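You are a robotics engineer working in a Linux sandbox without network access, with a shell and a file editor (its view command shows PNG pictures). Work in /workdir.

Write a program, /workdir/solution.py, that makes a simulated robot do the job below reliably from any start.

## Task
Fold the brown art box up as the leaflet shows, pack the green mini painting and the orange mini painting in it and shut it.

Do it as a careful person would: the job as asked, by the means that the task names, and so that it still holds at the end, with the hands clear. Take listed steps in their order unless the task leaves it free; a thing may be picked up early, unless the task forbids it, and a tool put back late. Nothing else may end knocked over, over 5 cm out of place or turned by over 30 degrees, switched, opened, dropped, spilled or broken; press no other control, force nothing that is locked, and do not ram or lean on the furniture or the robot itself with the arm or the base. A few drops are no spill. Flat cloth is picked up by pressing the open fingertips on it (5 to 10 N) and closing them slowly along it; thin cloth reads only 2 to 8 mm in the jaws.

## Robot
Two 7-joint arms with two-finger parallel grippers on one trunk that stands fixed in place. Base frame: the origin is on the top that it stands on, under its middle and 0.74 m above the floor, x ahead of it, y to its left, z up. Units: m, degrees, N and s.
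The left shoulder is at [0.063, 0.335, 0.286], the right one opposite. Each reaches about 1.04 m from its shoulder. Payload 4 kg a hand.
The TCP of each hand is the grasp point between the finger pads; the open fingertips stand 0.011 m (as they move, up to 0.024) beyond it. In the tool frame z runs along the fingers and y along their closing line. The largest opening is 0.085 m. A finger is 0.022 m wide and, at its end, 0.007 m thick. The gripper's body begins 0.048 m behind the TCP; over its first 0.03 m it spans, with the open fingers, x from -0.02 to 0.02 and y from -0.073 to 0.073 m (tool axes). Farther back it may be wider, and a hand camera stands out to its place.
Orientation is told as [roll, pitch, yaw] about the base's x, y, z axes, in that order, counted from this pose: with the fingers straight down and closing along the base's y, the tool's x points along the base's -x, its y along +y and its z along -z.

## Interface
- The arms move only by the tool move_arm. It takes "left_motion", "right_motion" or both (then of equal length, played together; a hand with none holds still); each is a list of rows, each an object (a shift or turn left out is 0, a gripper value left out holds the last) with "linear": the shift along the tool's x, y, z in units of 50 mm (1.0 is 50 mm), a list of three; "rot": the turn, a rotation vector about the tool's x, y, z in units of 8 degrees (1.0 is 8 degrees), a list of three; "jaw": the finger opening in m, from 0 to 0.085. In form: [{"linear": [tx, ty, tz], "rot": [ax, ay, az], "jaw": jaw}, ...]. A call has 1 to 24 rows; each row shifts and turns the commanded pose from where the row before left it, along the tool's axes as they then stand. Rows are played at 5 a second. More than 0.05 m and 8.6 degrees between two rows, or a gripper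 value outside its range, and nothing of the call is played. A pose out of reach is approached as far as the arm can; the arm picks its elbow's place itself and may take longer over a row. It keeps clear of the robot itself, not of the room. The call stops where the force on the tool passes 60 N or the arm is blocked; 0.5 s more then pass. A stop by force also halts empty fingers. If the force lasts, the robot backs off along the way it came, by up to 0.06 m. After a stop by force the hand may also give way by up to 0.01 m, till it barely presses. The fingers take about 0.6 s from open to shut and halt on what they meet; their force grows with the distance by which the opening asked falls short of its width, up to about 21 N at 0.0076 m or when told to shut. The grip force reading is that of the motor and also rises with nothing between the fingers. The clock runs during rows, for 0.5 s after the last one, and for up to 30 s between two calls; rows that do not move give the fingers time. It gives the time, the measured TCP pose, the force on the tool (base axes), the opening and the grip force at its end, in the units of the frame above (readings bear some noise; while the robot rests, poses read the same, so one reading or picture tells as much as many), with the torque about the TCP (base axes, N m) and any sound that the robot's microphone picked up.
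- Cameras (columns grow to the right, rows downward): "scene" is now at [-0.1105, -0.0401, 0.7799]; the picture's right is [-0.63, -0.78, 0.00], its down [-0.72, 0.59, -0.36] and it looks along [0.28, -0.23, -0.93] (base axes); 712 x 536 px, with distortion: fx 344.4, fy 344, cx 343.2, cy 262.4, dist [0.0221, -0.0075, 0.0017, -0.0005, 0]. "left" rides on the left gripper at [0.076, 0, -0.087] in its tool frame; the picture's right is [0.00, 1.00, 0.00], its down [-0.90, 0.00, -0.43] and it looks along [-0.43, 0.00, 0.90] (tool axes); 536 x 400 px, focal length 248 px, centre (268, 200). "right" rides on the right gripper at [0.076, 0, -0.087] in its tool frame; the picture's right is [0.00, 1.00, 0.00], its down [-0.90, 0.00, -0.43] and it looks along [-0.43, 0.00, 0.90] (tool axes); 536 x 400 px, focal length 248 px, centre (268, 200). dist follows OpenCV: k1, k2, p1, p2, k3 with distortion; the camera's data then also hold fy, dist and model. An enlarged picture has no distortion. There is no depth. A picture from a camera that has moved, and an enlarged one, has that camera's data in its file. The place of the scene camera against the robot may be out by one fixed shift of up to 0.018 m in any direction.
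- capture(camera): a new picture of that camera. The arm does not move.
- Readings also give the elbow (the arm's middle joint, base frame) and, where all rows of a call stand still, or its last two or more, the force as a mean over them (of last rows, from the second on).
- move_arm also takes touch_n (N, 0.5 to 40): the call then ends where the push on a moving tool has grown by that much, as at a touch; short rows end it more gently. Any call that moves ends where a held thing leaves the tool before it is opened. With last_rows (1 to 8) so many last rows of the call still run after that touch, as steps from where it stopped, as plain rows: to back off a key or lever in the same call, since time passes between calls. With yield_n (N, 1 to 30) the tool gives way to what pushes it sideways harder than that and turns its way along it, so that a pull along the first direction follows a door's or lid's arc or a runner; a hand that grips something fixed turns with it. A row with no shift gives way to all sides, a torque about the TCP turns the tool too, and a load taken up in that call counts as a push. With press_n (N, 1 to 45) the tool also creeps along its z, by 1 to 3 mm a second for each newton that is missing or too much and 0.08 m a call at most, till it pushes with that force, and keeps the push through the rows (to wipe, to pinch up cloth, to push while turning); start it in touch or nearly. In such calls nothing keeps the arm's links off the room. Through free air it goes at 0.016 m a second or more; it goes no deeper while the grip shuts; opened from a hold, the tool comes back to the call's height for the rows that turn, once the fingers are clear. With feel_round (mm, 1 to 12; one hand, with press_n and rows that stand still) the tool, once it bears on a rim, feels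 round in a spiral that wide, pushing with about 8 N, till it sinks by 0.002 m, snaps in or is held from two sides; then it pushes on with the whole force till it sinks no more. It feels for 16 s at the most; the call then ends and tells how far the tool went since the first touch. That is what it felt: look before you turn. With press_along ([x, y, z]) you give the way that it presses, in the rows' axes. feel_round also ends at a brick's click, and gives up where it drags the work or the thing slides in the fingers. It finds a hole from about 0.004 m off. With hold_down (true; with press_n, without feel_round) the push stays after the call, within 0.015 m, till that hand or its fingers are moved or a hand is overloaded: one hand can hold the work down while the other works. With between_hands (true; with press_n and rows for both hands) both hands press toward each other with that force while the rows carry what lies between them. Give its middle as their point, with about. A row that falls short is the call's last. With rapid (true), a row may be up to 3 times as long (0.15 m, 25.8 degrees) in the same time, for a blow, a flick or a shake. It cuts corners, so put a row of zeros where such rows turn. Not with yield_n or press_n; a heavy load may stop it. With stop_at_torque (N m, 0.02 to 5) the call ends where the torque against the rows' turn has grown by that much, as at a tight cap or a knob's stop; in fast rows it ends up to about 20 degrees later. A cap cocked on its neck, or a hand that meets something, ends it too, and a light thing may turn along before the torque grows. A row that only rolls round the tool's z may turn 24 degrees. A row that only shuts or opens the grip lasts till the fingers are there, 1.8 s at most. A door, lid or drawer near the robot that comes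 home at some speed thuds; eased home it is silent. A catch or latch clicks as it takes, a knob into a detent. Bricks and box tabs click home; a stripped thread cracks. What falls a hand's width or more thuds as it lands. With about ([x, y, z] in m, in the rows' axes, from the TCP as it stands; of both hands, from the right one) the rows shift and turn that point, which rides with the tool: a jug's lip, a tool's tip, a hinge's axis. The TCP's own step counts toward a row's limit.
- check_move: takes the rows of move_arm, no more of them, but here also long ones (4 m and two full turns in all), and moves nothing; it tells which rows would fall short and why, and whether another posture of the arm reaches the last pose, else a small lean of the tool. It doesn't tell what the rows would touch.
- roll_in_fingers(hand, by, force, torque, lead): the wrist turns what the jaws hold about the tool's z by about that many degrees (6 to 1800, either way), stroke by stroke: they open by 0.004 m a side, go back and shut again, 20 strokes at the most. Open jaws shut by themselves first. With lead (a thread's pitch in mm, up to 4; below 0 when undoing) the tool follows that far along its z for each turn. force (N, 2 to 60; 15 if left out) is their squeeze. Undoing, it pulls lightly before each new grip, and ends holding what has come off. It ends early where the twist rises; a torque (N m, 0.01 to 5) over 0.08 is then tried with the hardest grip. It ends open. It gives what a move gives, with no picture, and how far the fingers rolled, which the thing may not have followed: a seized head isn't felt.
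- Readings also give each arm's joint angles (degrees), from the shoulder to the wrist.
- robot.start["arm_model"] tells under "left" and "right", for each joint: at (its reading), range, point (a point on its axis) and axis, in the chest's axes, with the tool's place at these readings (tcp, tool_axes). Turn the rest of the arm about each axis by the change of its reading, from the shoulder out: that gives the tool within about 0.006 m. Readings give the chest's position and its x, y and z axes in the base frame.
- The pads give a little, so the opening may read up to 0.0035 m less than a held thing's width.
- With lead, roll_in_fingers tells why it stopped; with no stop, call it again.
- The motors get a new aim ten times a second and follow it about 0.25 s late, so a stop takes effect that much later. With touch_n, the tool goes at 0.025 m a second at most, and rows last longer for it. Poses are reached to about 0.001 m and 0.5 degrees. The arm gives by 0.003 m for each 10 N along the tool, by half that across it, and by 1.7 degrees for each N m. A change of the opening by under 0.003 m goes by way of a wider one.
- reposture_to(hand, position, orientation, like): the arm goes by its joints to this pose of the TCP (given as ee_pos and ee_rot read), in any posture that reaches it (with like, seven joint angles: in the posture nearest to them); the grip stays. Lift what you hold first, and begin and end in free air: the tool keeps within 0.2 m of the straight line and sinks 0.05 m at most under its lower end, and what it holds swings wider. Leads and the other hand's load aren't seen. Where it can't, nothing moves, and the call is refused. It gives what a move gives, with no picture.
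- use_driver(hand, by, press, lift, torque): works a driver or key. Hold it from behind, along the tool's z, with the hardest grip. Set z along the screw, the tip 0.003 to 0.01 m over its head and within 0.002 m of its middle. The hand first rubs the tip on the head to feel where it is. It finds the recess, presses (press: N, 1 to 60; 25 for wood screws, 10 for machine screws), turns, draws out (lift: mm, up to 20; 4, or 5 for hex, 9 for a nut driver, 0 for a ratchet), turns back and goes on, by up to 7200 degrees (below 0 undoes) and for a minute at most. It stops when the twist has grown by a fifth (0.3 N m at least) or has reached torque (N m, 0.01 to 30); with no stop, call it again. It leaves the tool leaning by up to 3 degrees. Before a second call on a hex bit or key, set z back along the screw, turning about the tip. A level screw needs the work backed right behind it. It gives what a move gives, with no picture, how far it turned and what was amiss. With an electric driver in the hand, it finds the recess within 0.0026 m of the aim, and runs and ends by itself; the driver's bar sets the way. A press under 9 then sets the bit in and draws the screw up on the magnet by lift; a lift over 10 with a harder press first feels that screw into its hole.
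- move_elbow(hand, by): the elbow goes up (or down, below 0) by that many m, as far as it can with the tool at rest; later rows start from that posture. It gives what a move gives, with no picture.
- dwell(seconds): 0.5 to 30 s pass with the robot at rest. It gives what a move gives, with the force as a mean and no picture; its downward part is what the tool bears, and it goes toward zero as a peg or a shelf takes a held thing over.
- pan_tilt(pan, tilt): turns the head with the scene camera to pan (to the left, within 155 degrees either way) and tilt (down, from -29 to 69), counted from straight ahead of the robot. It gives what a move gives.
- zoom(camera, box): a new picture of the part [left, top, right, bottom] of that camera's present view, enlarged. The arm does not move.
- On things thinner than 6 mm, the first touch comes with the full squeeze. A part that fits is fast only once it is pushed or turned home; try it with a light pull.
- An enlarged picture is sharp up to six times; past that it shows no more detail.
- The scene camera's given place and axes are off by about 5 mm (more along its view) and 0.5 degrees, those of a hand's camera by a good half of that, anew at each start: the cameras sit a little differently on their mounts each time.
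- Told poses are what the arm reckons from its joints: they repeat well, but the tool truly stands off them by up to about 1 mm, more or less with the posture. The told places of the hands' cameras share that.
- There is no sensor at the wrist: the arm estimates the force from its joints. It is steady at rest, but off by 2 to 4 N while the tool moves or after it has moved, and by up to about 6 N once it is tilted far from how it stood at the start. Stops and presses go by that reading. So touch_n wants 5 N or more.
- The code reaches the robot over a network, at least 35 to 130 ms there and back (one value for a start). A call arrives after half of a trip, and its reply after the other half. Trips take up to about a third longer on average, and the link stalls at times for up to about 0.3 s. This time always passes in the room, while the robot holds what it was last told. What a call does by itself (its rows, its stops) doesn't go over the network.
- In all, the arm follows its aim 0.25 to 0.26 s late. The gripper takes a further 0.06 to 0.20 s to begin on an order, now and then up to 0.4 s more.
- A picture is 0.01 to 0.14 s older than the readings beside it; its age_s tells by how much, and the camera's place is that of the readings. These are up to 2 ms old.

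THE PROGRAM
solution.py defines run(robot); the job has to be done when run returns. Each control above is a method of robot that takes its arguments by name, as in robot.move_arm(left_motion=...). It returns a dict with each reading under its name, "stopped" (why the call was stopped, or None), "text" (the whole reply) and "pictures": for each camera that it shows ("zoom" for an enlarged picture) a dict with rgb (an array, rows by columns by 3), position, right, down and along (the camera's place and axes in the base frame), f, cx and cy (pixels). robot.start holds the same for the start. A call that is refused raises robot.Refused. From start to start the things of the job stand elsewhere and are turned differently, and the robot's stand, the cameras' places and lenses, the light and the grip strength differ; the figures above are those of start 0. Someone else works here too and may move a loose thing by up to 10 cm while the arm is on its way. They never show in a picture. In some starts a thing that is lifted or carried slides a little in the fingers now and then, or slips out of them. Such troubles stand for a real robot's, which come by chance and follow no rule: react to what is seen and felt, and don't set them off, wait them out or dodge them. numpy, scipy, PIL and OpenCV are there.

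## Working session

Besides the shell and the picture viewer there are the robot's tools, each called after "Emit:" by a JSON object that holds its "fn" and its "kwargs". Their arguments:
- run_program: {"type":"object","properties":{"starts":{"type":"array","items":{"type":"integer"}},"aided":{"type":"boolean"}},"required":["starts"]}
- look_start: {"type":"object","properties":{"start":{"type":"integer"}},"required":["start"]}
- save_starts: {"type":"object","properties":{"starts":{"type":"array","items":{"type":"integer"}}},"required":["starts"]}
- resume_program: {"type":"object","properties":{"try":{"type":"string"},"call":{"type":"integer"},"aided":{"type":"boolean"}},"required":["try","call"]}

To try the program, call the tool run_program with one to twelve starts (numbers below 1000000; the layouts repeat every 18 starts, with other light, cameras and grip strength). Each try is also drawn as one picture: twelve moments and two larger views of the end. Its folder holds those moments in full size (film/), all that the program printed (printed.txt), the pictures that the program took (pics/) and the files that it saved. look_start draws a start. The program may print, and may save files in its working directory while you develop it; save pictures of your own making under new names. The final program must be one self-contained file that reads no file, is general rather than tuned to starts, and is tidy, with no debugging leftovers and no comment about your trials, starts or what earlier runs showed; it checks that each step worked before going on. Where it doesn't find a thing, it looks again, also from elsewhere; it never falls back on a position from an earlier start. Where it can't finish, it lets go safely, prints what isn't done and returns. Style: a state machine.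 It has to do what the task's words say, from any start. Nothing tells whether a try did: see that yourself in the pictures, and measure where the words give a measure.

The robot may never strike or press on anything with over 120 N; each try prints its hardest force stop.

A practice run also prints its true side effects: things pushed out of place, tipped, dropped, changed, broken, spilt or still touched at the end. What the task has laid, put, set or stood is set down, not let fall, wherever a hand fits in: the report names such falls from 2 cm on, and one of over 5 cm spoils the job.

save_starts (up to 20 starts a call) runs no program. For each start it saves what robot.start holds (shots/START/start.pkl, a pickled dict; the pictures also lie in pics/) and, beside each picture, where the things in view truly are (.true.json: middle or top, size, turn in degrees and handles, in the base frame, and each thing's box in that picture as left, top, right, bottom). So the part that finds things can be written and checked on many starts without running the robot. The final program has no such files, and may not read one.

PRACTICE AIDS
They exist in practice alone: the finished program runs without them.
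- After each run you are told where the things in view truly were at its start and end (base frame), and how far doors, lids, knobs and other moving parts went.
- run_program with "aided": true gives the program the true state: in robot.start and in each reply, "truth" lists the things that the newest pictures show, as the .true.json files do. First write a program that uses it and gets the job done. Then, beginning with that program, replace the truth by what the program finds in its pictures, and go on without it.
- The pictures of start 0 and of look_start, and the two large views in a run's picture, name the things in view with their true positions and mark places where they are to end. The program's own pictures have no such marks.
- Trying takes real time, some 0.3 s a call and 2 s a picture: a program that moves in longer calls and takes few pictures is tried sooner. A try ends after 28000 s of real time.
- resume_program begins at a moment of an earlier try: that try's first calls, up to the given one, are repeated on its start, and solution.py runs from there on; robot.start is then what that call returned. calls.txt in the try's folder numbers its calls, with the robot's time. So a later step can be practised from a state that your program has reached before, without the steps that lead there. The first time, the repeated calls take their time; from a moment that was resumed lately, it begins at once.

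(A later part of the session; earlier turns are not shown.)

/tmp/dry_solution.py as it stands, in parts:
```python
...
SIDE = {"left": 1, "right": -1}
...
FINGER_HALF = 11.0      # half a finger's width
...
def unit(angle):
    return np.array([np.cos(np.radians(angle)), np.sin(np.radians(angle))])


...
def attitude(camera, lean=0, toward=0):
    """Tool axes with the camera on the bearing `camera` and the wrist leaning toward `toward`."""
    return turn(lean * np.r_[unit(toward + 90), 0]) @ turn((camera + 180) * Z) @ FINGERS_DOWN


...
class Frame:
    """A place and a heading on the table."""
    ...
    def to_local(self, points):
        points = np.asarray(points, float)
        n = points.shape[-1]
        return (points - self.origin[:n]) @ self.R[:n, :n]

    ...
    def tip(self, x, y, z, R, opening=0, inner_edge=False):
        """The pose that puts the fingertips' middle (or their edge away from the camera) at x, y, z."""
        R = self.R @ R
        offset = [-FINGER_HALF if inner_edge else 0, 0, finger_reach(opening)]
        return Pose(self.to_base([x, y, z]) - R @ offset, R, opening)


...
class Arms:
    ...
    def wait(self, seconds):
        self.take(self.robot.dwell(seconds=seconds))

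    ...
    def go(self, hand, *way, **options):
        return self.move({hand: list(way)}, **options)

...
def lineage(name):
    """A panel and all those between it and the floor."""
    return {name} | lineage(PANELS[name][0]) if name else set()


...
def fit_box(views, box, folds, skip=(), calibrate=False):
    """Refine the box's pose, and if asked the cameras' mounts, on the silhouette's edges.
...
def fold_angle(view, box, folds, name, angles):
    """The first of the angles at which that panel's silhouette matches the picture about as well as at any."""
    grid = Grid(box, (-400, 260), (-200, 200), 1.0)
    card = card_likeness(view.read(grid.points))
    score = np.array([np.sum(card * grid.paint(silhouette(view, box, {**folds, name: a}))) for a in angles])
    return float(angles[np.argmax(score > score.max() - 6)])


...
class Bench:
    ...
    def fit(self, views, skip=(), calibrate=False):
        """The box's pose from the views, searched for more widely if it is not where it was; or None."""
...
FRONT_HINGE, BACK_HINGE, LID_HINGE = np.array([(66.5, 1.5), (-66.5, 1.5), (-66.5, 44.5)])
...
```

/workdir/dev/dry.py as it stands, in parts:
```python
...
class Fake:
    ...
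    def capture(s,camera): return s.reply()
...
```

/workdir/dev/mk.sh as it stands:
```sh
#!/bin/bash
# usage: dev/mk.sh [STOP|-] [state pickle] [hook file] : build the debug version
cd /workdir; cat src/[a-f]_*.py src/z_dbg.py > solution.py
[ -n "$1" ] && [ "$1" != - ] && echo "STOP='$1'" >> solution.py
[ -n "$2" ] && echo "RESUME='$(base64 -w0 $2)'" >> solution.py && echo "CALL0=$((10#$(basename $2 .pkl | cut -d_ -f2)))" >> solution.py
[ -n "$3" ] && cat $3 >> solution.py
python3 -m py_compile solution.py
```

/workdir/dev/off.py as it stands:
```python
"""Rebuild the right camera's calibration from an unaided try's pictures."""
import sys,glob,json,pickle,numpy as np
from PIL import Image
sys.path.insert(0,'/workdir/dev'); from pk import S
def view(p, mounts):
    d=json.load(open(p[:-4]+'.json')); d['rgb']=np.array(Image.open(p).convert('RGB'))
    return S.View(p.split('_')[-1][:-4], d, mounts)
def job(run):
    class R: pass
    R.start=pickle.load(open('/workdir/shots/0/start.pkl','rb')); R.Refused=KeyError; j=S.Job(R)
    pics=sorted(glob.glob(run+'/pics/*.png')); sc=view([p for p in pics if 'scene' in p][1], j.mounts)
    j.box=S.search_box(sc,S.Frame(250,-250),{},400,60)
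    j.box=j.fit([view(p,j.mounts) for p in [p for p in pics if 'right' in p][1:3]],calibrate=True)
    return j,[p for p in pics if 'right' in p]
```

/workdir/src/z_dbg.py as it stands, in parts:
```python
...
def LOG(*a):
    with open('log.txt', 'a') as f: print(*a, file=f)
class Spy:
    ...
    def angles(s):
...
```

View /workdir/runs/064_start114/film/10_733s.png

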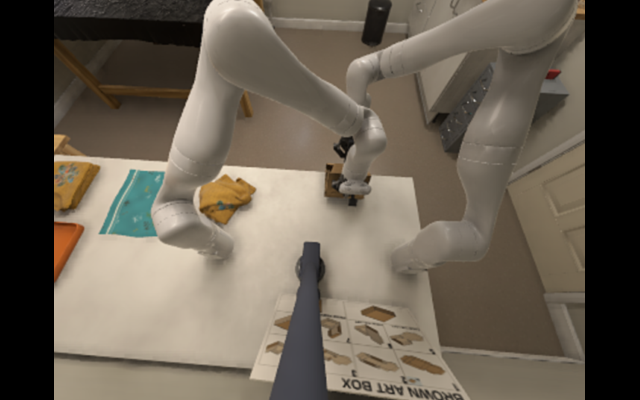

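```bash
cd /workdir && cat runs/065_start114/pics/408_right.json; echo; cat runs/064_start114/pics/407_right.json; echo; ls runs/065_start114/film; sed -n 127,275p src/a_core.py
```

```text
{"position": [0.3157, -0.1806, 0.318], "right": [-1.0, -0.005, 0.003], "down": [-0.0032, 0.9036, 0.4283], "along": [-0.005, 0.4283, -0.9037], "f": 248.0, "cx": 268.0, "cy": 200.0, "age_s": 0.096}
{"position": [0.3168, -0.1801, 0.3179], "right": [-1.0, -0.0051, 0.003], "down": [-0.0032, 0.9037, 0.4283], "along": [-0.005, 0.4282, -0.9037], "f": 248.0, "cx": 268.0, "cy": 200.0, "age_s": 0.095}
00_0s.png
01_60s.png
02_100s.png
03_162s.png
04_260s.png
05_365s.png
06_561s.png
07_719s.png
08_729s.png
09_738s.png
10_744s.png
11_771s.png
class Arms:
    """Turns absolute poses into the robot's relative rows and keeps its latest readings."""

    def __init__(self, robot):
        self.robot = robot
        self.readings = robot.start
        self.bias = {hand: np.zeros(3) for hand in SIDE}
        self.carrying = None
        self.aim = {hand: self.pose(hand) for hand in SIDE}
        self.sounds = ""

    def pose(self, hand):
        R = Rotation.from_euler("xyz", self.readings[hand + "_ee_rot"], degrees=True).as_matrix()
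        return Pose(1000 * np.array(self.readings[hand + "_ee_pos"]) + self.bias[hand], R @ FINGERS_DOWN)

    def force(self, hand):
        return np.array(self.readings[hand + "_wrist_force"], float)

    def opening(self, hand):
        return 1000 * self.readings[hand + "_grip_width"]

    def lag(self, hand):
        """How far the tool stands off its aim."""
        return self.pose(hand).p - self.aim[hand].p

    def take(self, reply):
        if "left_ee_pos" in reply:
            self.readings = reply
        self.sounds += " " + str(reply.get("heard") or "")
        return reply

    def wait(self, seconds):
        self.take(self.robot.dwell(seconds=seconds))

    @staticmethod
    def fill(start, way, step, swing):
        """Poses along `way` that lie at most `step` mm and `swing` degrees apart."""
        poses = []
        for goal in way:
            shift, spin = goal.p - start.p, rotvec(start.R.T @ goal.R)
            n = max(1, int(np.ceil(max(np.linalg.norm(shift) / step, np.linalg.norm(spin) / swing) - 1e-6)))
            poses += [Pose(start.p + shift * i / n, start.R @ turn(spin * i / n), goal.jaw) for i in range(1, n + 1)]
            start = goal
        return poses

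    @staticmethod
    def rows(start, poses):
        rows = []
        for pose in poses:
            row = {"linear": (start.R.T @ (pose.p - start.p) / 50).tolist(),
                   "rot": (rotvec(start.R.T @ pose.R) / 8).tolist()}
            if pose.jaw is not None:
                row["jaw"] = float(np.clip(pose.jaw, 0, 85)) / 1000
            rows.append(row)
            start = pose
        return rows

    def move(self, ways, step=45, swing=8.4, **options):
        """Play the hands' ways together. Returns whether a touch, if one was asked for, ended them."""
        todo = {hand: self.fill(self.aim[hand], way, step, swing) for hand, way in ways.items()}
        while any(todo.values()):
            n = min(24, max(map(len, todo.values())))
            part = {hand: (poses + n * (poses or [self.aim[hand]])[-1:])[:n] for hand, poses in todo.items()}
            rows = {hand + "_motion": self.rows(self.aim[hand], poses) for hand, poses in part.items()}
            reply = self.take(self.robot.move_arm(**rows, **options))
            why = reply["stopped"] or ("out of reach" if "out of reach" in reply["text"] else None)
            if not why:
                self.aim.update({hand: poses[-1] for hand, poses in part.items()})
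                todo = {hand: poses[n:] for hand, poses in todo.items()}
                continue
            meant, self.aim = self.aim, {hand: self.pose(hand) for hand in SIDE}
            if "left the tool" in why and "row " in why and not self.carrying:
                done = int(why.split("row ")[1].split()[0])
                rest = {hand: todo.get(hand, [])[done:] or part.get(hand, [meant[hand]])[-1:] for hand in SIDE}
                todo = {hand: self.fill(self.aim[hand], way, step, swing) for hand, way in rest.items()}
            elif "touch_n" in options and "reach" not in why and "left the tool" not in why:
                return True
            else:
                raise Trouble(f"a move stopped: {why}")
        return False

    def go(self, hand, *way, **options):
        return self.move({hand: list(way)}, **options)

    def polar(self, hand, pose):
        """A pose as (wrist's distance and bearing from the shoulder, height, roll, two leans)."""
        axis = np.cross(-Z, pose.R[:, 2])
        lean = axis * np.degrees(np.arcsin(min(1.0, np.linalg.norm(axis)))) / max(np.linalg.norm(axis), 1e-9)
        arm = (pose.p - WRIST * pose.R[:, 2])[:2] - SHOULDER[hand]
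        roll = wrap(bearing(turn(-lean) @ pose.R[:, 0]) - bearing(arm))
        return np.array([np.linalg.norm(arm), bearing(arm), pose.p[2], roll, lean[0], lean[1]])

    def route(self, hand, goal, height, start=None):
        """Up to `height`, round the shoulder without winding the wrist up, and down to the goal."""
        here = start or self.aim[hand]
        a, b = (self.polar(hand, raised(pose, max(0, height - pose.p[2]))) for pose in (here, goal))
        if start is None:
            wound = -SIDE[hand] * self.readings[hand + "_joint angles"][6]
            a[3] = wound + wrap(a[3] - wound)
        change = np.abs(b - a)
        n = int(np.ceil(max(change[[0, 2]].max() / 40, np.radians(change[1]) * max(a[0], b[0]) / 40,
                            np.hypot(b[1] + b[3] - a[1] - a[3], np.linalg.norm(change[4:])) / 8, 1)))
        way = []
        for distance, direction, z, roll, *lean in np.linspace(a, b, n + 1)[0 if here.p[2] < height - 1 else 1:]:
            R = turn([*lean, 0]) @ attitude(direction + roll)
            way.append(Pose(np.r_[SHOULDER[hand] + distance * unit(direction) + WRIST * R[:2, 2], z], R, goal.jaw))
        if here.p[2] < height - 1:
            way[0] = way[0]._replace(jaw=None)
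        return way + [goal] * bool(goal.p[2] < height - 1)

    def travel(self, height=120, **goals):
        """Take hands to poses in free air, keeping the TCPs at least `height` up on the way."""
        self.move({hand: self.route(hand, goal, height) for hand, goal in goals.items()})
        for hand in goals:
            off = self.pose(hand)
            if np.linalg.norm(self.lag(hand)) > 1.8 or np.linalg.norm(rotvec(off.R.T @ self.aim[hand].R)) > 1:
                self.aim[hand] = off
                self.go(hand, goals[hand])

    def swivel(self, hand):
        """How far the upper arm is twisted; above 0 the elbow points toward the other arm."""
        return self.readings[hand + "_joint angles"][2]

    def reposture(self, hand, goal, swivel=0):
        """Go to a pose by the joints, into the plain posture with the elbow up."""
        _, direction, _, roll = self.polar(hand, goal)[:4]
        plain = [-SIDE[hand] * float(direction) + 0.7 * swivel, 15, swivel, 100, 0, 65, -SIDE[hand] * float(roll)]
        angles = Rotation.from_matrix(goal.R @ FINGERS_DOWN).as_euler("xyz", degrees=True)
        with suppress(self.robot.Refused):
            self.take(self.robot.reposture_to(hand=hand, position=((goal.p - self.bias[hand]) / 1000).tolist(),
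                                              orientation=angles.tolist(), like=plain))
            self.aim[hand] = self.pose(hand)

    def fly(self, height, **goals):
        """Travel to poses high over the table, and there untwist an upper arm that has wound up."""
        self.travel(height, **goals)
        for hand, goal in goals.items():
            if abs(self.swivel(hand)) > 50:
                self.reposture(hand, goal)

    def can_reach(self, hand, *goals, height=120):
        """Whether the hand could travel to each of the poses in turn."""
        way, start = [], None
        for goal in goals:
            route = self.route(hand, goal, height, start)
            way += route[:1] + route[1:-2][::8] + route[1:][-2:]
            start = goal
        try:
            reply = self.robot.check_move(**{hand + "_motion": self.rows(self.aim[hand], way)})
```

```bash
cd /workdir && python3 - <<'E'
from PIL import Image, ImageDraw
names=['runs/064_start114/film/10_733s.png','runs/065_start114/film/07_719s.png','runs/065_start114/film/08_729s.png','runs/064_start114/film/11_842s.png']
sheet=Image.new('RGB',(400*4,400))
for i,n in enumerate(names):
    im=Image.open(n).convert('RGB').crop((300,125,400,225)).resize((400,400),Image.LANCZOS); ImageDraw.Draw(im).text((4,4),n[5:],fill='red'); sheet.paste(im,(i*400,0))
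sheet.save('/tmp/s.png')
E
for r in runs/060_* runs/064_*; do python3 - "$r" <<'E'
import sys
L=[l.split() for l in open(sys.argv[1]+'/calls.txt') if l[0].isdigit()]
d=[i for i,l in enumerate(L) if l[3]=='dwell']
i=d[-2]
print(sys.argv[1], ' '.join(f"{float(L[k][1])-float(L[k-1][1]):.1f}" for k in range(i-17,i+1)))
E
done
```

```text
runs/060_start100 0.0 5.2 3.5 3.1 1.2 1.3 3.0 2.4 2.5 0.9 1.4 2.3 4.0 1.5 2.4 1.7 1.8 4.5
runs/060_start101 5.3 2.5 3.9 3.2 1.1 1.4 3.7 2.3 2.6 0.9 1.4 2.3 4.0 2.3 2.3 2.5 1.7 4.6
runs/060_start102 5.2 0.8 3.2 3.0 1.1 1.4 2.9 2.4 2.5 0.9 1.4 2.4 3.9 1.5 2.4 1.7 1.8 4.5
runs/060_start103 0.1 5.3 2.4 3.7 3.0 1.2 1.4 4.5 2.6 1.0 1.6 2.4 4.0 1.8 1.8 1.8 1.7 4.6
runs/060_start104 5.3 4.0 3.8 3.2 1.2 1.3 3.8 2.4 2.6 0.9 1.4 2.4 4.1 1.5 2.4 1.8 1.9 4.5
runs/060_start105 0.0 3.1 2.6 3.1 3.2 1.1 1.4 3.8 2.5 1.0 1.5 2.4 3.9 1.8 1.8 1.7 1.8 4.5
runs/060_start106 0.0 5.2 3.4 2.9 1.2 1.3 3.0 2.3 2.6 0.9 1.4 2.3 4.0 1.5 2.4 1.7 1.8 4.5
runs/060_start107 0.0 5.3 3.3 3.0 1.2 1.3 3.0 2.3 2.6 0.9 1.4 2.4 3.9 1.6 2.3 1.8 1.7 4.6
runs/060_start108 0.0 5.3 3.4 3.2 1.1 1.4 2.9 2.4 2.6 0.9 1.4 2.3 4.0 1.6 2.4 1.7 1.8 4.5
runs/060_start109 0.1 5.2 3.2 3.1 1.4 1.3 3.0 2.4 2.5 1.0 1.4 2.3 4.0 1.6 2.3 1.8 1.8 4.5
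runs/060_start110 0.1 5.2 3.2 2.9 1.2 1.3 3.0 2.4 2.5 1.0 1.3 2.4 3.9 1.6 2.3 1.8 1.7 4.6
runs/060_start111 0.1 5.2 3.2 3.3 1.2 1.4 2.9 2.4 2.7 1.0 1.4 2.5 4.0 1.7 2.4 1.8 1.8 4.6
runs/064_start112 0.1 5.3 3.2 3.1 1.3 1.3 3.0 2.4 2.6 1.0 1.4 2.4 4.1 1.6 2.4 1.8 1.8 4.6
runs/064_start113 5.3 4.0 1.6 3.2 1.2 1.4 3.0 2.4 3.4 1.0 1.4 2.5 4.0 1.6 2.4 1.8 1.8 4.6
runs/064_start114 2.2 0.8 3.6 2.6 0.0 1.6 0.8 0.1 0.9 0.1 2.1 2.8 2.5 1.6 1.2 1.3 4.4 3.7
runs/064_start115 5.3 0.8 3.9 3.3 1.2 1.4 3.7 2.4 2.6 1.0 1.3 2.4 4.0 1.6 2.3 1.8 1.8 4.6
runs/064_start116 3.7 3.0 3.1 0.8 1.1 1.4 2.9 2.4 2.5 1.0 1.3 2.4 4.0 1.7 2.4 1.7 1.8 4.5
runs/064_start117 5.2 3.8 3.0 3.1 1.2 1.4 2.9 2.4 2.5 1.0 1.4 2.3 4.0 1.5 2.4 1.8 1.7 4.6
runs/064_start121 0.1 6.0 3.2 3.0 1.2 1.4 3.0 2.4 2.5 1.0 1.4 2.4 4.0 1.6 2.4 1.8 1.7 4.6
runs/064_start122 3.6 1.4 2.9 3.2 1.3 1.4 2.9 2.4 2.5 1.0 1.4 2.3 4.2 1.6 2.3 1.8 1.7 4.6
runs/064_start123 5.2 3.7 2.8 3.2 1.3 1.4 3.0 2.4 2.5 1.0 1.6 2.4 3.9 1.6 2.4 1.8 1.8 4.6
runs/064_start124 0.1 5.2 4.0 3.1 1.2 1.4 3.0 2.3 2.6 1.0 1.3 2.4 4.0 1.6 2.3 1.8 1.8 4.5
runs/064_start125 0.1 5.2 3.1 4.0 1.3 1.3 3.0 2.4 2.7 0.9 1.4 2.4 4.0 1.5 2.4 1.8 1.7 4.6
runs/064_start126 0.2 5.3 3.2 3.2 1.4 1.4 3.1 2.5 2.7 1.0 2.2 2.4 4.1 1.6 2.4 1.8 1.8 4.6
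```

View /tmp/s.png

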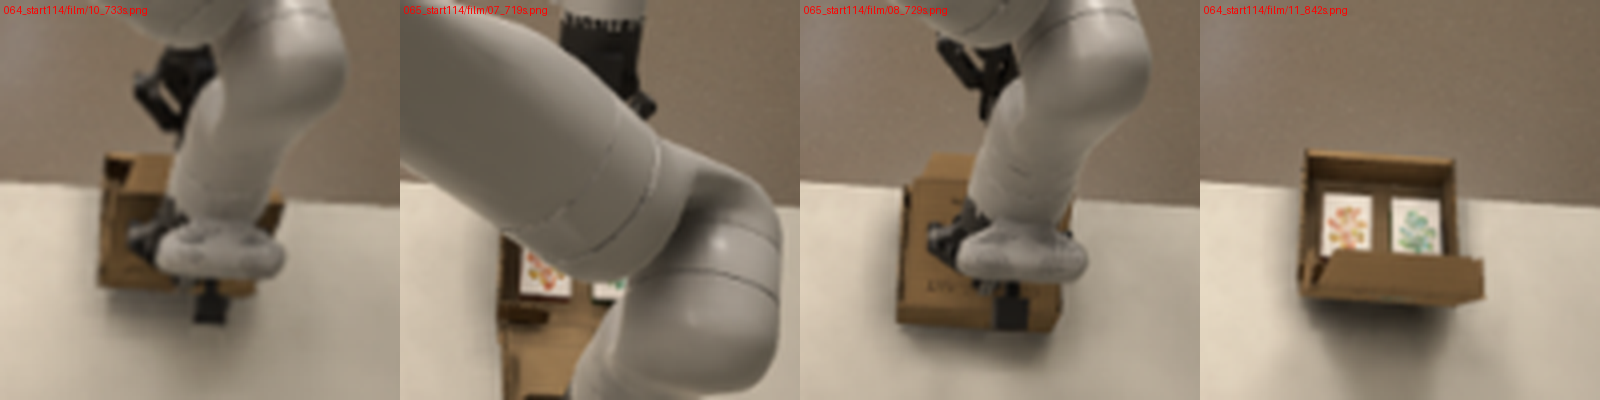

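```bash
cd /workdir && cat > /tmp/t1.py <<'E'
import sys,time; sys.path.insert(0,'/workdir/dev')
from off import *
run='/workdir/runs/064_start114'
j,_=job(run)
skip=[n for n in S.PANELS if 'back wall' in S.lineage(n)]
for pic in (433,437,439):
    v=view(f'{run}/pics/{pic}_right.png',j.mounts)
    for lid in (3,10,20,30,40,50):
        j.folds={**S.OPEN_BOX,**S.SPRUNG_LID,'lid':lid}; j.box=S.Frame(314.3,-114.6,0)
        t=time.time(); b=j.fit([v],skip)
        print(pic,lid,b, b and (round(S.fit_box([v],b,j.folds,skip)[1],2), S.fold_angle(v,b,j.folds,'lid',np.arange(0,96))), round(time.time()-t,1))
E
python3 /tmp/t1.py; cat src/e_carry.py
```

```text
433 3 (359.1, -113.8) mm, -0.2 degrees (np.float64(0.81), 16.0) 0.3
433 10 (359.1, -113.8) mm, -0.2 degrees (np.float64(0.81), 16.0) 0.3
433 20 (359.1, -113.8) mm, -0.2 degrees (np.float64(0.81), 16.0) 0.3
433 30 (359.1, -113.8) mm, -0.2 degrees (np.float64(0.8), 16.0) 0.3
433 40 None None 0.3
433 50 None None 0.3
437 3 (359.0, -114.0) mm, 0.1 degrees (np.float64(0.89), 16.0) 0.3
437 10 (359.0, -114.0) mm, 0.1 degrees (np.float64(0.89), 16.0) 0.3
437 20 (359.0, -114.0) mm, 0.1 degrees (np.float64(0.89), 16.0) 0.3
437 30 (359.0, -114.0) mm, 0.1 degrees (np.float64(0.89), 16.0) 0.3
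437 40 None None 0.3
437 50 None None 0.3
439 3 (358.8, -114.0) mm, 0.0 degrees (np.float64(1.0), 17.0) 0.3
439 10 (358.8, -114.0) mm, 0.0 degrees (np.float64(1.0), 17.0) 0.3
439 20 (358.8, -114.0) mm, 0.0 degrees (np.float64(1.0), 17.0) 0.3
439 30 None None 0.3
439 40 None None 0.3
439 50 None None 0.3
# ---------------------------------------------------------------- carrying the paintings

# A grip closes across the painting once that is turned by `turn`, and leans along it.
Grip = namedtuple("Grip", "hand turn camera lean")
PACKING_GRIPS = [Grip(hand, by, camera, lean) for lean, camera, by, hand
                 in product((0, 15, 30), (0, 180), (0, 180), SIDE)]
PARKING_GRIPS = PACKING_GRIPS + [Grip(hand, by, camera, lean) for lean, by, camera, hand
                                 in product((0, 15, 30, 40), (0, 180, 90, 270), (0, 180), SIDE)
                                 if lean > 30 or by % 180]
LOW_CARRY, HIGH_CARRY = 19.0, 51.0
TRAY = [((-68, -78), (68, 78))]
SLOTS = {"green": (-3, -29), "orange": (-3, 30)}
AGAINST_WALL = -40.5
FINGER_BACK = 13.0      # how thick a finger is at the height of a painting's face


def room_gap(room, points):
    """The least distance of points from a room, which is a list of (frame, rectangles)."""
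    return min(gap(frame.to_local(points), blocks) for frame, blocks in room)


def grip_size(grip):
    """The painting's size along and across the closing line."""
    return PAINTING[:2] if grip.turn % 180 else PAINTING[1::-1]


def grip_pose(grip, painting, rise=0.0, jaw=85):
    R = attitude(grip.camera, grip.lean)
    z = 3 + abs(R[2, 0]) * FINGER_HALF + rise
    return painting.child(yaw=grip.turn).tip(0, 0, z, R, grip_size(grip)[0])._replace(jaw=jaw)


class Carrier(Folder):
    """Chooses grips and moves the paintings, low over the table."""

    def handy(self, hand, pose):
        """A quick guess at whether the arm can take that pose."""
        wrist = pose.p - WRIST * pose.R[:, 2] - np.r_[SHOULDER[hand], 286]
        return 255 < np.linalg.norm(wrist) < 715 and abs(self.arms.polar(hand, pose)[3]) < 160

    def free_grips(self, grips, painting, obstacles):
        near = min(SIDE, key=lambda hand: np.linalg.norm(painting.origin[:2] - SHOULDER[hand]))
        for grip in sorted(grips, key=lambda grip: grip.hand != near):
            poses = [grip_pose(grip, painting, rise) for rise in (0, 45, 90)]
            if all(self.handy(grip.hand, pose) and hand_gap(pose, obstacles) > 5 for pose in poses):
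                yield grip

    def carry_way(self, grip, painting, goal, obstacles, tray):
        """The way from over the painting to over the goal, rising for the tray's walls; None if it is not clear."""
        start, end = (grip_pose(grip, frame, LOW_CARRY, 0) for frame in (painting, goal))
        held, half = grip_pose(grip, Frame(yaw=-grip.turn)), grip_size(grip)[::-1] / 2
        way = []
        for pose in [start] + self.arms.fill(start, self.arms.route(grip.hand, end, 0, start), 20, 8):
            if tray:
                nearness = ramp(gap(tray.to_local(pose.p[None, :2]), TRAY), 100, 65)
                pose = raised(pose, (HIGH_CARRY - LOW_CARRY) * nearness)
            near = obstacles[np.abs(obstacles - pose.p).max(1) < 260]
            if (not self.handy(grip.hand, pose) or hand_gap(pose._replace(jaw=2 * half[1]), near) < 4
                    or gap((near - pose.p) @ pose.R @ held.R.T + held.p, [((*-half, 0), (*half, PAINTING[2]))]) < 2):
                return None
            way.append(pose)
        return way

    def can_carry(self, grip, painting, goal, obstacles, tray):
        return (self.carry_way(grip, painting, goal, obstacles, tray)
                and self.arms.can_reach(grip.hand, grip_pose(grip, painting), grip_pose(grip, goal), height=170))

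    def plan_packing(self, hue, painting, box, place):
        """A grip that takes a painting from there to a place in the open box, and its pose there; or None."""
        obstacles = self.obstacles(hue, box, OPEN_BOX)
        for grip in self.free_grips(PACKING_GRIPS, painting, obstacles):
            slot = box.child(*place, -grip.turn)
            if self.can_carry(grip, painting, slot, obstacles, box):
                return grip, slot
        return None

    def plan_parking(self, hue, room):
        """A grip and the nearest free spot outside the room from which the painting can later be packed; or None."""
        painting, obstacles = self.paintings[hue], self.obstacles(hue, self.box, self.folds)
        grips = list(self.free_grips(PARKING_GRIPS, painting, obstacles))
        cells = Grid(BASE, (110, self.front_edge - 55), (self.right_edge + 48, 350), 20).points.reshape(-1, 2)
        cells = [cell for cell in cells if grips and room_gap(room, cell[None]) > 40
                 and np.linalg.norm(obstacles[:, :2] - cell, axis=1).min() > 60]
        spots = sorted(product(cells, (0, -45, 45, -90, 90)),
                       key=lambda spot: np.linalg.norm(spot[0] - painting.origin[:2]) + 0.3 * abs(spot[1])
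                       + 1.5 * max(0, 220 - spot[0][0]))
        spots = (Frame(*cell, painting.yaw + by) for cell, by in spots)
        for spot in (spot for spot in spots if room_gap(room, painting_points(spot)) > 20):
            for grip in self.free_grips(grips, spot, obstacles):
                if self.carry_way(grip, painting, spot, obstacles, self.tray()):
                    if not self.plan_packing(hue, spot, self.sites["pack"], SLOTS[hue]):
                        break
                    if self.can_carry(grip, painting, spot, obstacles, self.tray()):
                        return grip, spot
        return None

    def tray(self):
        """The box's pose if its walls stand."""
        return self.box if self.folds.get("left side", 0) > 20 else None

    def hover(self, hue, grip):
        """Look at the painting from just over it; returns whether it still lies where the plan has it."""
        meant = self.paintings[hue]
        over = {grip.hand: grip_pose(grip, meant, 95)}
        self.arms.travel(170, **over)
        seen = find_painting(self.look(grip.hand), hue, Grid(meant, (-170, 170), (-170, 170), 2.0))
        if not seen:
            self.rest()
            seen = self.find_loose(hue)
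            self.rest()
            self.arms.travel(170, **over)
        self.paintings[hue] = Frame(seen.x, seen.y, meant.yaw + wrap(seen.yaw - meant.yaw, 180))
        return self.paintings[hue].near(meant, 15, 10)

    def check_hold(self, hue, grip):
        if abs(self.arms.opening(grip.hand) - grip_size(grip)[0] + 0.5) > 3.5:
            raise Trouble(f"the {hue} painting is not between the fingers")

    def lower_load(self, grip, place, floor):
        """Lower the held painting till it touches; returns whether that was at the height of the floor."""
        self.arms.go(grip.hand, grip_pose(grip, place, floor + 15, 0), step=15, touch_n=7)
        if self.arms.aim[grip.hand].p[2] < grip_pose(grip, place, floor + 16).p[2]:
            self.arms.go(grip.hand, grip_pose(grip, place, floor - 6, 0), step=2, touch_n=6)
        return self.arms.pose(grip.hand).p[2] < grip_pose(grip, place, floor + 9).p[2]

    def carry(self, hue, grip, goal, floor=0.0):
        """Pick the painting up and set it down at the goal, or back again if something is in the way there."""
        hand, painting, arms = grip.hand, self.paintings[hue], self.arms
        way = self.carry_way(grip, painting, goal, self.obstacles(hue, self.box, self.folds), self.tray())
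        if not way:
            raise Trouble(f"the way of the {hue} painting is not clear")
        arms.go(hand, grip_pose(grip, painting, 16))
        if arms.go(hand, grip_pose(grip, painting), step=5, touch_n=9):
            raise Trouble(f"a finger met something at the {hue} painting")
        arms.go(hand, grip_pose(grip, painting, jaw=0))
        self.check_hold(hue, grip)
        arms.carrying = hand
        arms.go(hand, *way, step=20)
        self.check_hold(hue, grip)
        arrived = self.lower_load(grip, goal, floor)
        if not arrived:
            arms.go(hand, *way[::-1], step=20)
            self.lower_load(grip, painting, 0)
        self.paintings[hue] = goal if arrived else painting
        arms.carrying = None
        loose = arms.aim[hand]._replace(jaw=grip_size(grip)[0] + 5)
        arms.go(hand, loose)
        arms.go(hand, raised(loose, 20), step=8)
        arms.go(hand, raised(loose, 70))
        if not arrived:
            raise Trouble(f"something lies where the {hue} painting should go")

    def in_box(self, painting):
        return np.all(np.abs(self.box.to_local(painting_points(painting))) < (68, 80))

    def find_packed(self, hue, view):
        """Look for a painting on the box's floor or on the other one; returns whether it is there."""
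        for layers in (1, 2):
            seen = find_painting(view, hue, Grid(self.box, (-80, 80), (-90, 90), 2.0), CARD + layers * PAINTING[2])
            if seen and self.in_box(seen):
                self.paintings[hue] = seen
                return True
        return False

    def nudge(self, x, y):
        """Push the painting at x, y toward the right wall with shut fingers, to leave room for the second."""
        def finger(at, height):
            return self.box.tip(x, at + PAINTING[1] / 2 + FINGER_BACK, CARD + 3 + height, attitude(0))

        self.arms.travel(100, right=finger(y + 10, 55))
        if not self.arms.go("right", finger(y + 10, 0), step=10, touch_n=9):
            self.arms.go("right", finger(AGAINST_WALL, 0), step=3)
            self.arms.go("right", finger(y + 4, 0), step=25)
        self.arms.go("right", raised(self.arms.aim["right"], 70), step=25)
```

```bash
cd /workdir && cp dev/st114/state_0357.pkl dev/st114/state_0366.pkl && cat > dev/hook_366.py <<'E'
def HOOK(j, spy):
    def show(tag):
        r = spy.capture(camera='scene'); r = j.arms.readings
        LOG(tag, *[f"{h[0]} {j.box.to_local(np.array(r[h+'_ee_pos'])*1000)} F{np.array(r[h+'_wrist_force'])}" for h in SIDE], spy.angles())
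    on_wall = lambda above: j.box.tip(72.1, 0, 43.3 + above, attitude(0, 35))
    tucker = lambda x, z: j.box.tip(x, 0, z, attitude(0, 15), inner_edge=True)
    show('start')
    j.arms.go('right', on_wall(10), tucker(95, 60), tucker(95, 110), step=10); show('released')
    j.arms.wait(2); show('waited')
    raise _Stop
E
dev/mk.sh - dev/st114/state_0366.pkl dev/hook_366.py; sed -n '/def slide/,/^$/p' src/d_fold.py; sed -n '/def slide/,/def lift_back/p' src/d_fold.py | tail -32
```

```text
    def slide(self, goal):
        """Slide the tray over the table by its front wall."""
        self.arms.travel(100, right=self.astride_front(70, 30))
        self.arms.go("right", self.astride_front(22, 30))
        self.pinch_front()
        self.arms.go("right", self.astride_front(22, 9, goal)._replace(jaw=0), step=12, swing=3)
        self.box = goal
        self.arms.go("right", self.astride_front(22, 30))
        self.arms.go("right", self.astride_front(70, 30))

    def slide(self, goal):
        """Slide the tray over the table by its front wall."""
        self.arms.travel(100, right=self.astride_front(70, 30))
        self.arms.go("right", self.astride_front(22, 30))
        self.pinch_front()
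        self.arms.go("right", self.astride_front(22, 9, goal)._replace(jaw=0), step=12, swing=3)
        self.box = goal
        self.arms.go("right", self.astride_front(22, 30))
        self.arms.go("right", self.astride_front(70, 30))

    def lift_back(self):
```

Emit:
{"fn": "resume_program", "kwargs": {"try": "064_start114", "call": 366, "aided": true}}

```text
start 114: the program ran to its end; ended at 733 s after 5 calls; force stops 0; side effects: art box lid is still touched; art box flap is still touched; picture: runs/066_start114/film.png
truly, at the start (base frame, m): brown art box middle [0.21, -0.123, 0.002], turned 104.0 degrees; green mini painting middle [0.31, -0.312, 0.008], turned -113.0 degrees; brown art box inside top [0.209, -0.123, 0.003], turned 104.0 degrees; orange mini painting middle [0.134, 0.146, 0.008], turned -142.0 degrees; brown art box inner wall middle [0.344, -0.089, 0.002], turned to 0.0 degrees (shut 90.0, open 0.0); brown art box wall top middle [0.32, -0.095, 0.002], turned to -0.0 degrees (shut 90.0, open 0.0); brown art box front wall middle [0.296, -0.101, 0.002], turned to -0.0 degrees (shut 90.0, open 0.0); brown art box right front ear middle [0.274, -0.006, 0.002], turned to -0.0 degrees (shut 90.0, open 0.0); brown art box left front ear middle [0.322, -0.196, 0.002], turned to -0.0 degrees (shut 90.0, open 0.0)
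truly, at the end (base frame, m): brown art box middle [0.349, -0.113, 0.002], turned 90.0 degrees; green mini painting middle [0.344, -0.156, 0.011], turned -89.0 degrees; brown art box inside top [0.348, -0.113, 0.003], turned 90.0 degrees; orange mini painting middle [0.344, -0.083, 0.011], turned -90.0 degrees; brown art box lid middle [0.28, -0.114, 0.104], turned to 25.6 degrees (shut 90.0, open 0.0); brown art box back wall middle [0.276, -0.114, 0.022], turned to 73.2 degrees (shut 90.0, open 0.0); brown art box right lid wing middle [0.295, -0.042, 0.104], turned to 91.0 degrees (shut 90.0, open 0.0); brown art box wall top middle [0.413, -0.113, 0.045], turned to 85.3 degrees (shut 90.0, open 0.0); brown art box lid flap middle [0.305, -0.114, 0.171], turned to 58.9 degrees (shut 90.0, open 0.0); brown art box left back ear middle [0.287, -0.166, 0.023], turned to 91.6 degrees (shut 90.0, open 0.0); brown art box right back ear middle [0.285, -0.061, 0.023], turned to 88.1 degrees (shut 90.0, open 0.0); brown art box front wall middle [0.416, -0.113, 0.023], turned to 89.3 degrees (shut 90.0, open 0.0); brown art box inner wall middle [0.409, -0.113, 0.024], turned to 93.7 degrees (shut 90.0, open 0.0); brown art box left side middle [0.35, -0.19, 0.023], turned to 89.4 degrees (shut 90.0, open 0.0); brown art box right side middle [0.349, -0.037, 0.023], turned to 89.0 degrees (shut 90.0, open 0.0); box leaflet middle [-0.182, -0.111, 0.133], turned 88.0 degrees
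truly, parts that move: brown art box inner wall turns from 90 (shut) to 0 (open) degrees: 0 at the start, 0 to 93.8 on the way, 93.7 at the end; brown art box wall top turns from 90 (shut) to 0 (open) degrees: -0 at the start, -0 to 85.3 on the way, 85.3 at the end; brown art box front wall turns from 90 (shut) to 0 (open) degrees: -0 at the start, -0 to 89.4 on the way, 89.3 at the end; brown art box right front ear turns from 90 (shut) to 0 (open) degrees: -0 at the start, -0 to -0 on the way, -0 at the end; brown art box left front ear turns from 90 (shut) to 0 (open) degrees: -0 at the start, -0 to -0 on the way, -0 at the end; brown art box right lid wing turns from 90 (shut) to 0 (open) degrees: 91 at the start, 91 to 91 on the way, 91 at the end; brown art box lid flap turns from 90 (shut) to 0 (open) degrees: 58.3 at the start, 57.9 to 58.9 on the way, 58.9 at the end; brown art box left lid wing turns from 90 (shut) to 0 (open) degrees: 89.6 at the start, 89.6 to 89.6 on the way, 89.6 at the end
stopped at None
```

```bash
cd /workdir; cat runs/066_start114/log.txt | cut -c1-300; cat runs/066_start114/moves.txt | cut -c1-250
```

```text
start l [-52.9  -0.7  93.6] F[-1.3 -0.1  3.3] r [87.4  0.4 59.7] F[ 0.2 -0.1 10.5] bw=91 fw=89 iw=94 rbe=92 rlw=90 rs=89 l=46 lf=58 lbe=90 llw=91 ls=89 wt=85 box 313,-115,0 t0 g(311,-157,11,1,t0) o(310,-85,11,-1,t0)
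released l [-52.9   0.3  92.9] F[-0.9  0.  -0.4] r [109.7  -0.4 126.4] F[-2.5 -0.2 -0.7] bw=73 fw=89 iw=94 rbe=92 rlw=90 rs=89 l=26 lf=59 lbe=88 llw=91 ls=89 wt=85 box 349,-113,0 t0 g(344,-156,11,1,t0) o(344,-83,11,0,t0)
waited l [-52.9   0.3  92.9] F[-0.7 -0.2 -0.2] r [109.5  -0.5 126. ] F[-0.7  0.6  0.6] bw=73 fw=89 iw=94 rbe=92 rlw=90 rs=89 l=26 lf=59 lbe=88 llw=91 ls=89 wt=85 box 349,-113,0 t0 g(344,-156,11,1,t0) o(344,-83,11,0,t0)
end t 733
368 730 HOOK:1648 | l [ 261.6 -114.3   92.9] F[-0.9  0.  -0.4] w0.0 | r [ 424.2 -114.2  126.4] F[-2.5 -0.2 -0.7] w0.0 || J [ 54  40 -18  95  15  48 102] [  2  43 -41  92  19  66 -46]
370 733 HOOK:1649>wait:159 | l [ 261.6 -114.3   92.9] F[-0.7 -0.2 -0.2] w0.0 | r [ 424.  -114.3  126. ] F[-0.7  0.6  0.6] w0.0 || J [ 54  40 -18  95  15  48 102] [  2  43 -41  92  19  66 -46]
```

```bash
cd /workdir && cat > dev/hook_366.py <<'E'
def HOOK(j, spy):
    def show(tag):
        r = spy.capture(camera='scene'); r = j.arms.readings
        LOG(tag, *[f"{h[0]} {j.box.to_local(np.array(r[h+'_ee_pos'])*1000)} F{np.array(r[h+'_wrist_force'])}" for h in SIDE], spy.angles())
    on_wall = lambda above: j.box.tip(72.1, 0, 43.3 + above, attitude(0, 35))
    tucker = lambda x, z: j.box.tip(x, 0, z, attitude(0, 15), inner_edge=True)
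    def on_lid(slope, radius=36, depth=0):
        x, z = LID_HINGE + radius * unit(slope) + (1.5 - depth) * unit(slope + 90)
        return j.box.tip(x - FINGER_HALF, 0, z, attitude(180))
    show('start')
    j.arms.go('left', on_lid(34, depth=0.5), on_lid(28, depth=1)); show('28')
    j.arms.go('right', on_wall(10), tucker(95, 60), tucker(95, 110), step=10); show('released')
    j.arms.wait(3); show('waited')
    for s in (31, 34, 37, 40, 43, 46):
        j.arms.go('left', on_lid(s, depth=0.5)); j.arms.wait(1); show(f'slope {s}')
    raise _Stop
E
dev/mk.sh - dev/st114/state_0366.pkl dev/hook_366.py
```

```text
(no output)
```

Emit:
{"fn": "resume_program", "kwargs": {"try": "064_start114", "call": 366, "aided": true}}

```text
start 114: the program ran to its end; ended at 751 s after 25 calls; force stops 0; side effects: art box lid is still touched; picture: runs/067_start114/film.png
truly, at the start (base frame, m): brown art box middle [0.21, -0.123, 0.002], turned 104.0 degrees; green mini painting middle [0.31, -0.312, 0.008], turned -113.0 degrees; brown art box inside top [0.209, -0.123, 0.003], turned 104.0 degrees; orange mini painting middle [0.134, 0.146, 0.008], turned -142.0 degrees; brown art box inner wall middle [0.344, -0.089, 0.002], turned to 0.0 degrees (shut 90.0, open 0.0); brown art box wall top middle [0.32, -0.095, 0.002], turned to -0.0 degrees (shut 90.0, open 0.0); brown art box front wall middle [0.296, -0.101, 0.002], turned to -0.0 degrees (shut 90.0, open 0.0); brown art box right front ear middle [0.274, -0.006, 0.002], turned to -0.0 degrees (shut 90.0, open 0.0); brown art box left front ear middle [0.322, -0.196, 0.002], turned to -0.0 degrees (shut 90.0, open 0.0)
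truly, at the end (base frame, m): brown art box middle [0.331, -0.114, 0.002], turned 90.0 degrees; green mini painting middle [0.327, -0.157, 0.011], turned -89.0 degrees; brown art box inside top [0.329, -0.114, 0.003], turned 90.0 degrees; orange mini painting middle [0.327, -0.085, 0.011], turned -91.0 degrees; brown art box lid middle [0.289, -0.114, 0.095], turned to 44.6 degrees (shut 90.0, open 0.0); brown art box back wall middle [0.26, -0.114, 0.023], turned to 78.1 degrees (shut 90.0, open 0.0); brown art box right lid wing middle [0.304, -0.043, 0.089], turned to 91.0 degrees (shut 90.0, open 0.0); brown art box left lid wing middle [0.303, -0.186, 0.089], turned to 89.6 degrees (shut 90.0, open 0.0); brown art box wall top middle [0.394, -0.115, 0.045], turned to 85.3 degrees (shut 90.0, open 0.0); brown art box lid flap middle [0.339, -0.114, 0.147], turned to 57.9 degrees (shut 90.0, open 0.0); brown art box right back ear middle [0.267, -0.062, 0.023], turned to 88.5 degrees (shut 90.0, open 0.0); brown art box left back ear middle [0.268, -0.166, 0.023], turned to 91.7 degrees (shut 90.0, open 0.0); brown art box front wall middle [0.398, -0.115, 0.023], turned to 89.3 degrees (shut 90.0, open 0.0); brown art box inner wall middle [0.391, -0.115, 0.024], turned to 93.7 degrees (shut 90.0, open 0.0); brown art box right side middle [0.331, -0.038, 0.023], turned to 88.9 degrees (shut 90.0, open 0.0); brown art box left side middle [0.33, -0.191, 0.023], turned to 89.4 degrees (shut 90.0, open 0.0)
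truly, parts that move: brown art box inner wall turns from 90 (shut) to 0 (open) degrees: 0 at the start, 0 to 93.8 on the way, 93.7 at the end; brown art box wall top turns from 90 (shut) to 0 (open) degrees: -0 at the start, -0 to 85.3 on the way, 85.3 at the end; brown art box front wall turns from 90 (shut) to 0 (open) degrees: -0 at the start, -0 to 89.4 on the way, 89.3 at the end; brown art box right front ear turns from 90 (shut) to 0 (open) degrees: -0 at the start, -0 to -0 on the way, -0 at the end; brown art box left front ear turns from 90 (shut) to 0 (open) degrees: -0 at the start, -0 to -0 on the way, -0 at the end; brown art box lid turns from 90 (shut) to 0 (open) degrees: 46.5 at the start, 44.6 to 61.1 on the way, 44.6 at the end; brown art box back wall turns from 90 (shut) to 0 (open) degrees: 90.6 at the start, 78.1 to 90.6 on the way, 78.1 at the end; brown art box lid flap turns from 90 (shut) to 0 (open) degrees: 57.9 at the start, 57.9 to 57.9 on the way, 57.9 at the end
stopped at None
```

```bash
cd /workdir; cat runs/067_start114/log.txt | cut -c1-250
```

```text
start l [-52.9  -0.7  93.6] F[-1.3 -0.1  3.3] r [87.4  0.4 59.7] F[ 0.2 -0.1 10.5] bw=91 fw=89 rbe=92 rlw=90 rs=89 l=46 lf=58 lbe=90 llw=91 ls=89 wt=85 box 313,-115,0 t0
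28 l [-48.2   0.8  85.9] F[-3.4 -0.5  2.2] r [87.4  0.4 59.7] F[ 0.2 -0.2 10.7] bw=91 fw=89 rbe=92 rlw=90 rs=89 l=61 lf=58 lbe=90 llw=91 ls=89 wt=85 box 313,-115,0 t0
released l [-47.2   1.7  86.1] F[-0.5  0.   1.9] r [109.9  -0.9 126.2] F[-1.5  0.   0.6] bw=91 fw=89 rbe=92 rlw=90 rs=89 l=61 lf=58 lbe=90 llw=91 ls=89 wt=85 box 315,-114,0 t0
waited l [-47.2   1.6  86.1] F[-0.7 -0.1  1.8] r [109.9  -0.3 126. ] F[-0.4 -0.6 -0.7] bw=91 fw=89 rbe=92 rlw=90 rs=89 l=61 lf=58 lbe=90 llw=91 ls=89 wt=85 box 315,-114,0 t0
slope 31 l [-48.4   1.5  87.7] F[-1.4 -0.6  1.1] r [109.9  -0.3 126. ] F[-1.  -0.2 -0.5] bw=91 fw=89 rbe=92 rlw=90 rs=89 l=58 lf=58 lbe=90 llw=91 ls=89 wt=85 box 315,-114,0 t0
slope 34 l [-49.4   1.5  89.1] F[-1.  -0.5  1.6] r [109.9  -0.3 126. ] F[-0.6  0.5 -2. ] bw=91 fw=89 rbe=92 rlw=90 rs=89 l=54 lf=58 lbe=90 llw=91 ls=89 wt=85 box 315,-114,0 t0
slope 37 l [-51.1   2.4  90.1] F[-1.  -0.7  1. ] r [109.9  -0.3 126. ] F[ 0.  -0.1 -0.9] bw=90 fw=89 rbe=92 rlw=90 rs=89 l=51 lf=58 lbe=90 llw=91 ls=89 wt=85 box 316,-114,0 t0
slope 40 l [-52.4   2.5  91.5] F[-0.5 -0.5  0.9] r [109.9  -0.3 126. ] F[ 0.5 -0.1 -1.1] bw=89 fw=89 rbe=92 rlw=90 rs=89 l=48 lf=58 lbe=90 llw=91 ls=89 wt=85 box 317,-114,0 t0
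slope 43 l [-53.6   2.3  93. ] F[-0.3 -1.6  1.1] r [109.9  -0.3 126. ] F[-1.8 -0.8 -1.4] bw=88 fw=89 rbe=92 rlw=90 rs=89 l=47 lf=58 lbe=89 llw=91 ls=89 wt=85 box 318,-114,0 t0
slope 46 l [-54.6   2.2  94.4] F[-0.7 -0.7  1. ] r [109.9  -0.3 126. ] F[-1.5 -1.2  1.2] bw=78 fw=89 rbe=92 rlw=90 rs=89 l=45 lf=58 lbe=88 llw=91 ls=89 wt=85 box 331,-114,0 t0
end t 751
```

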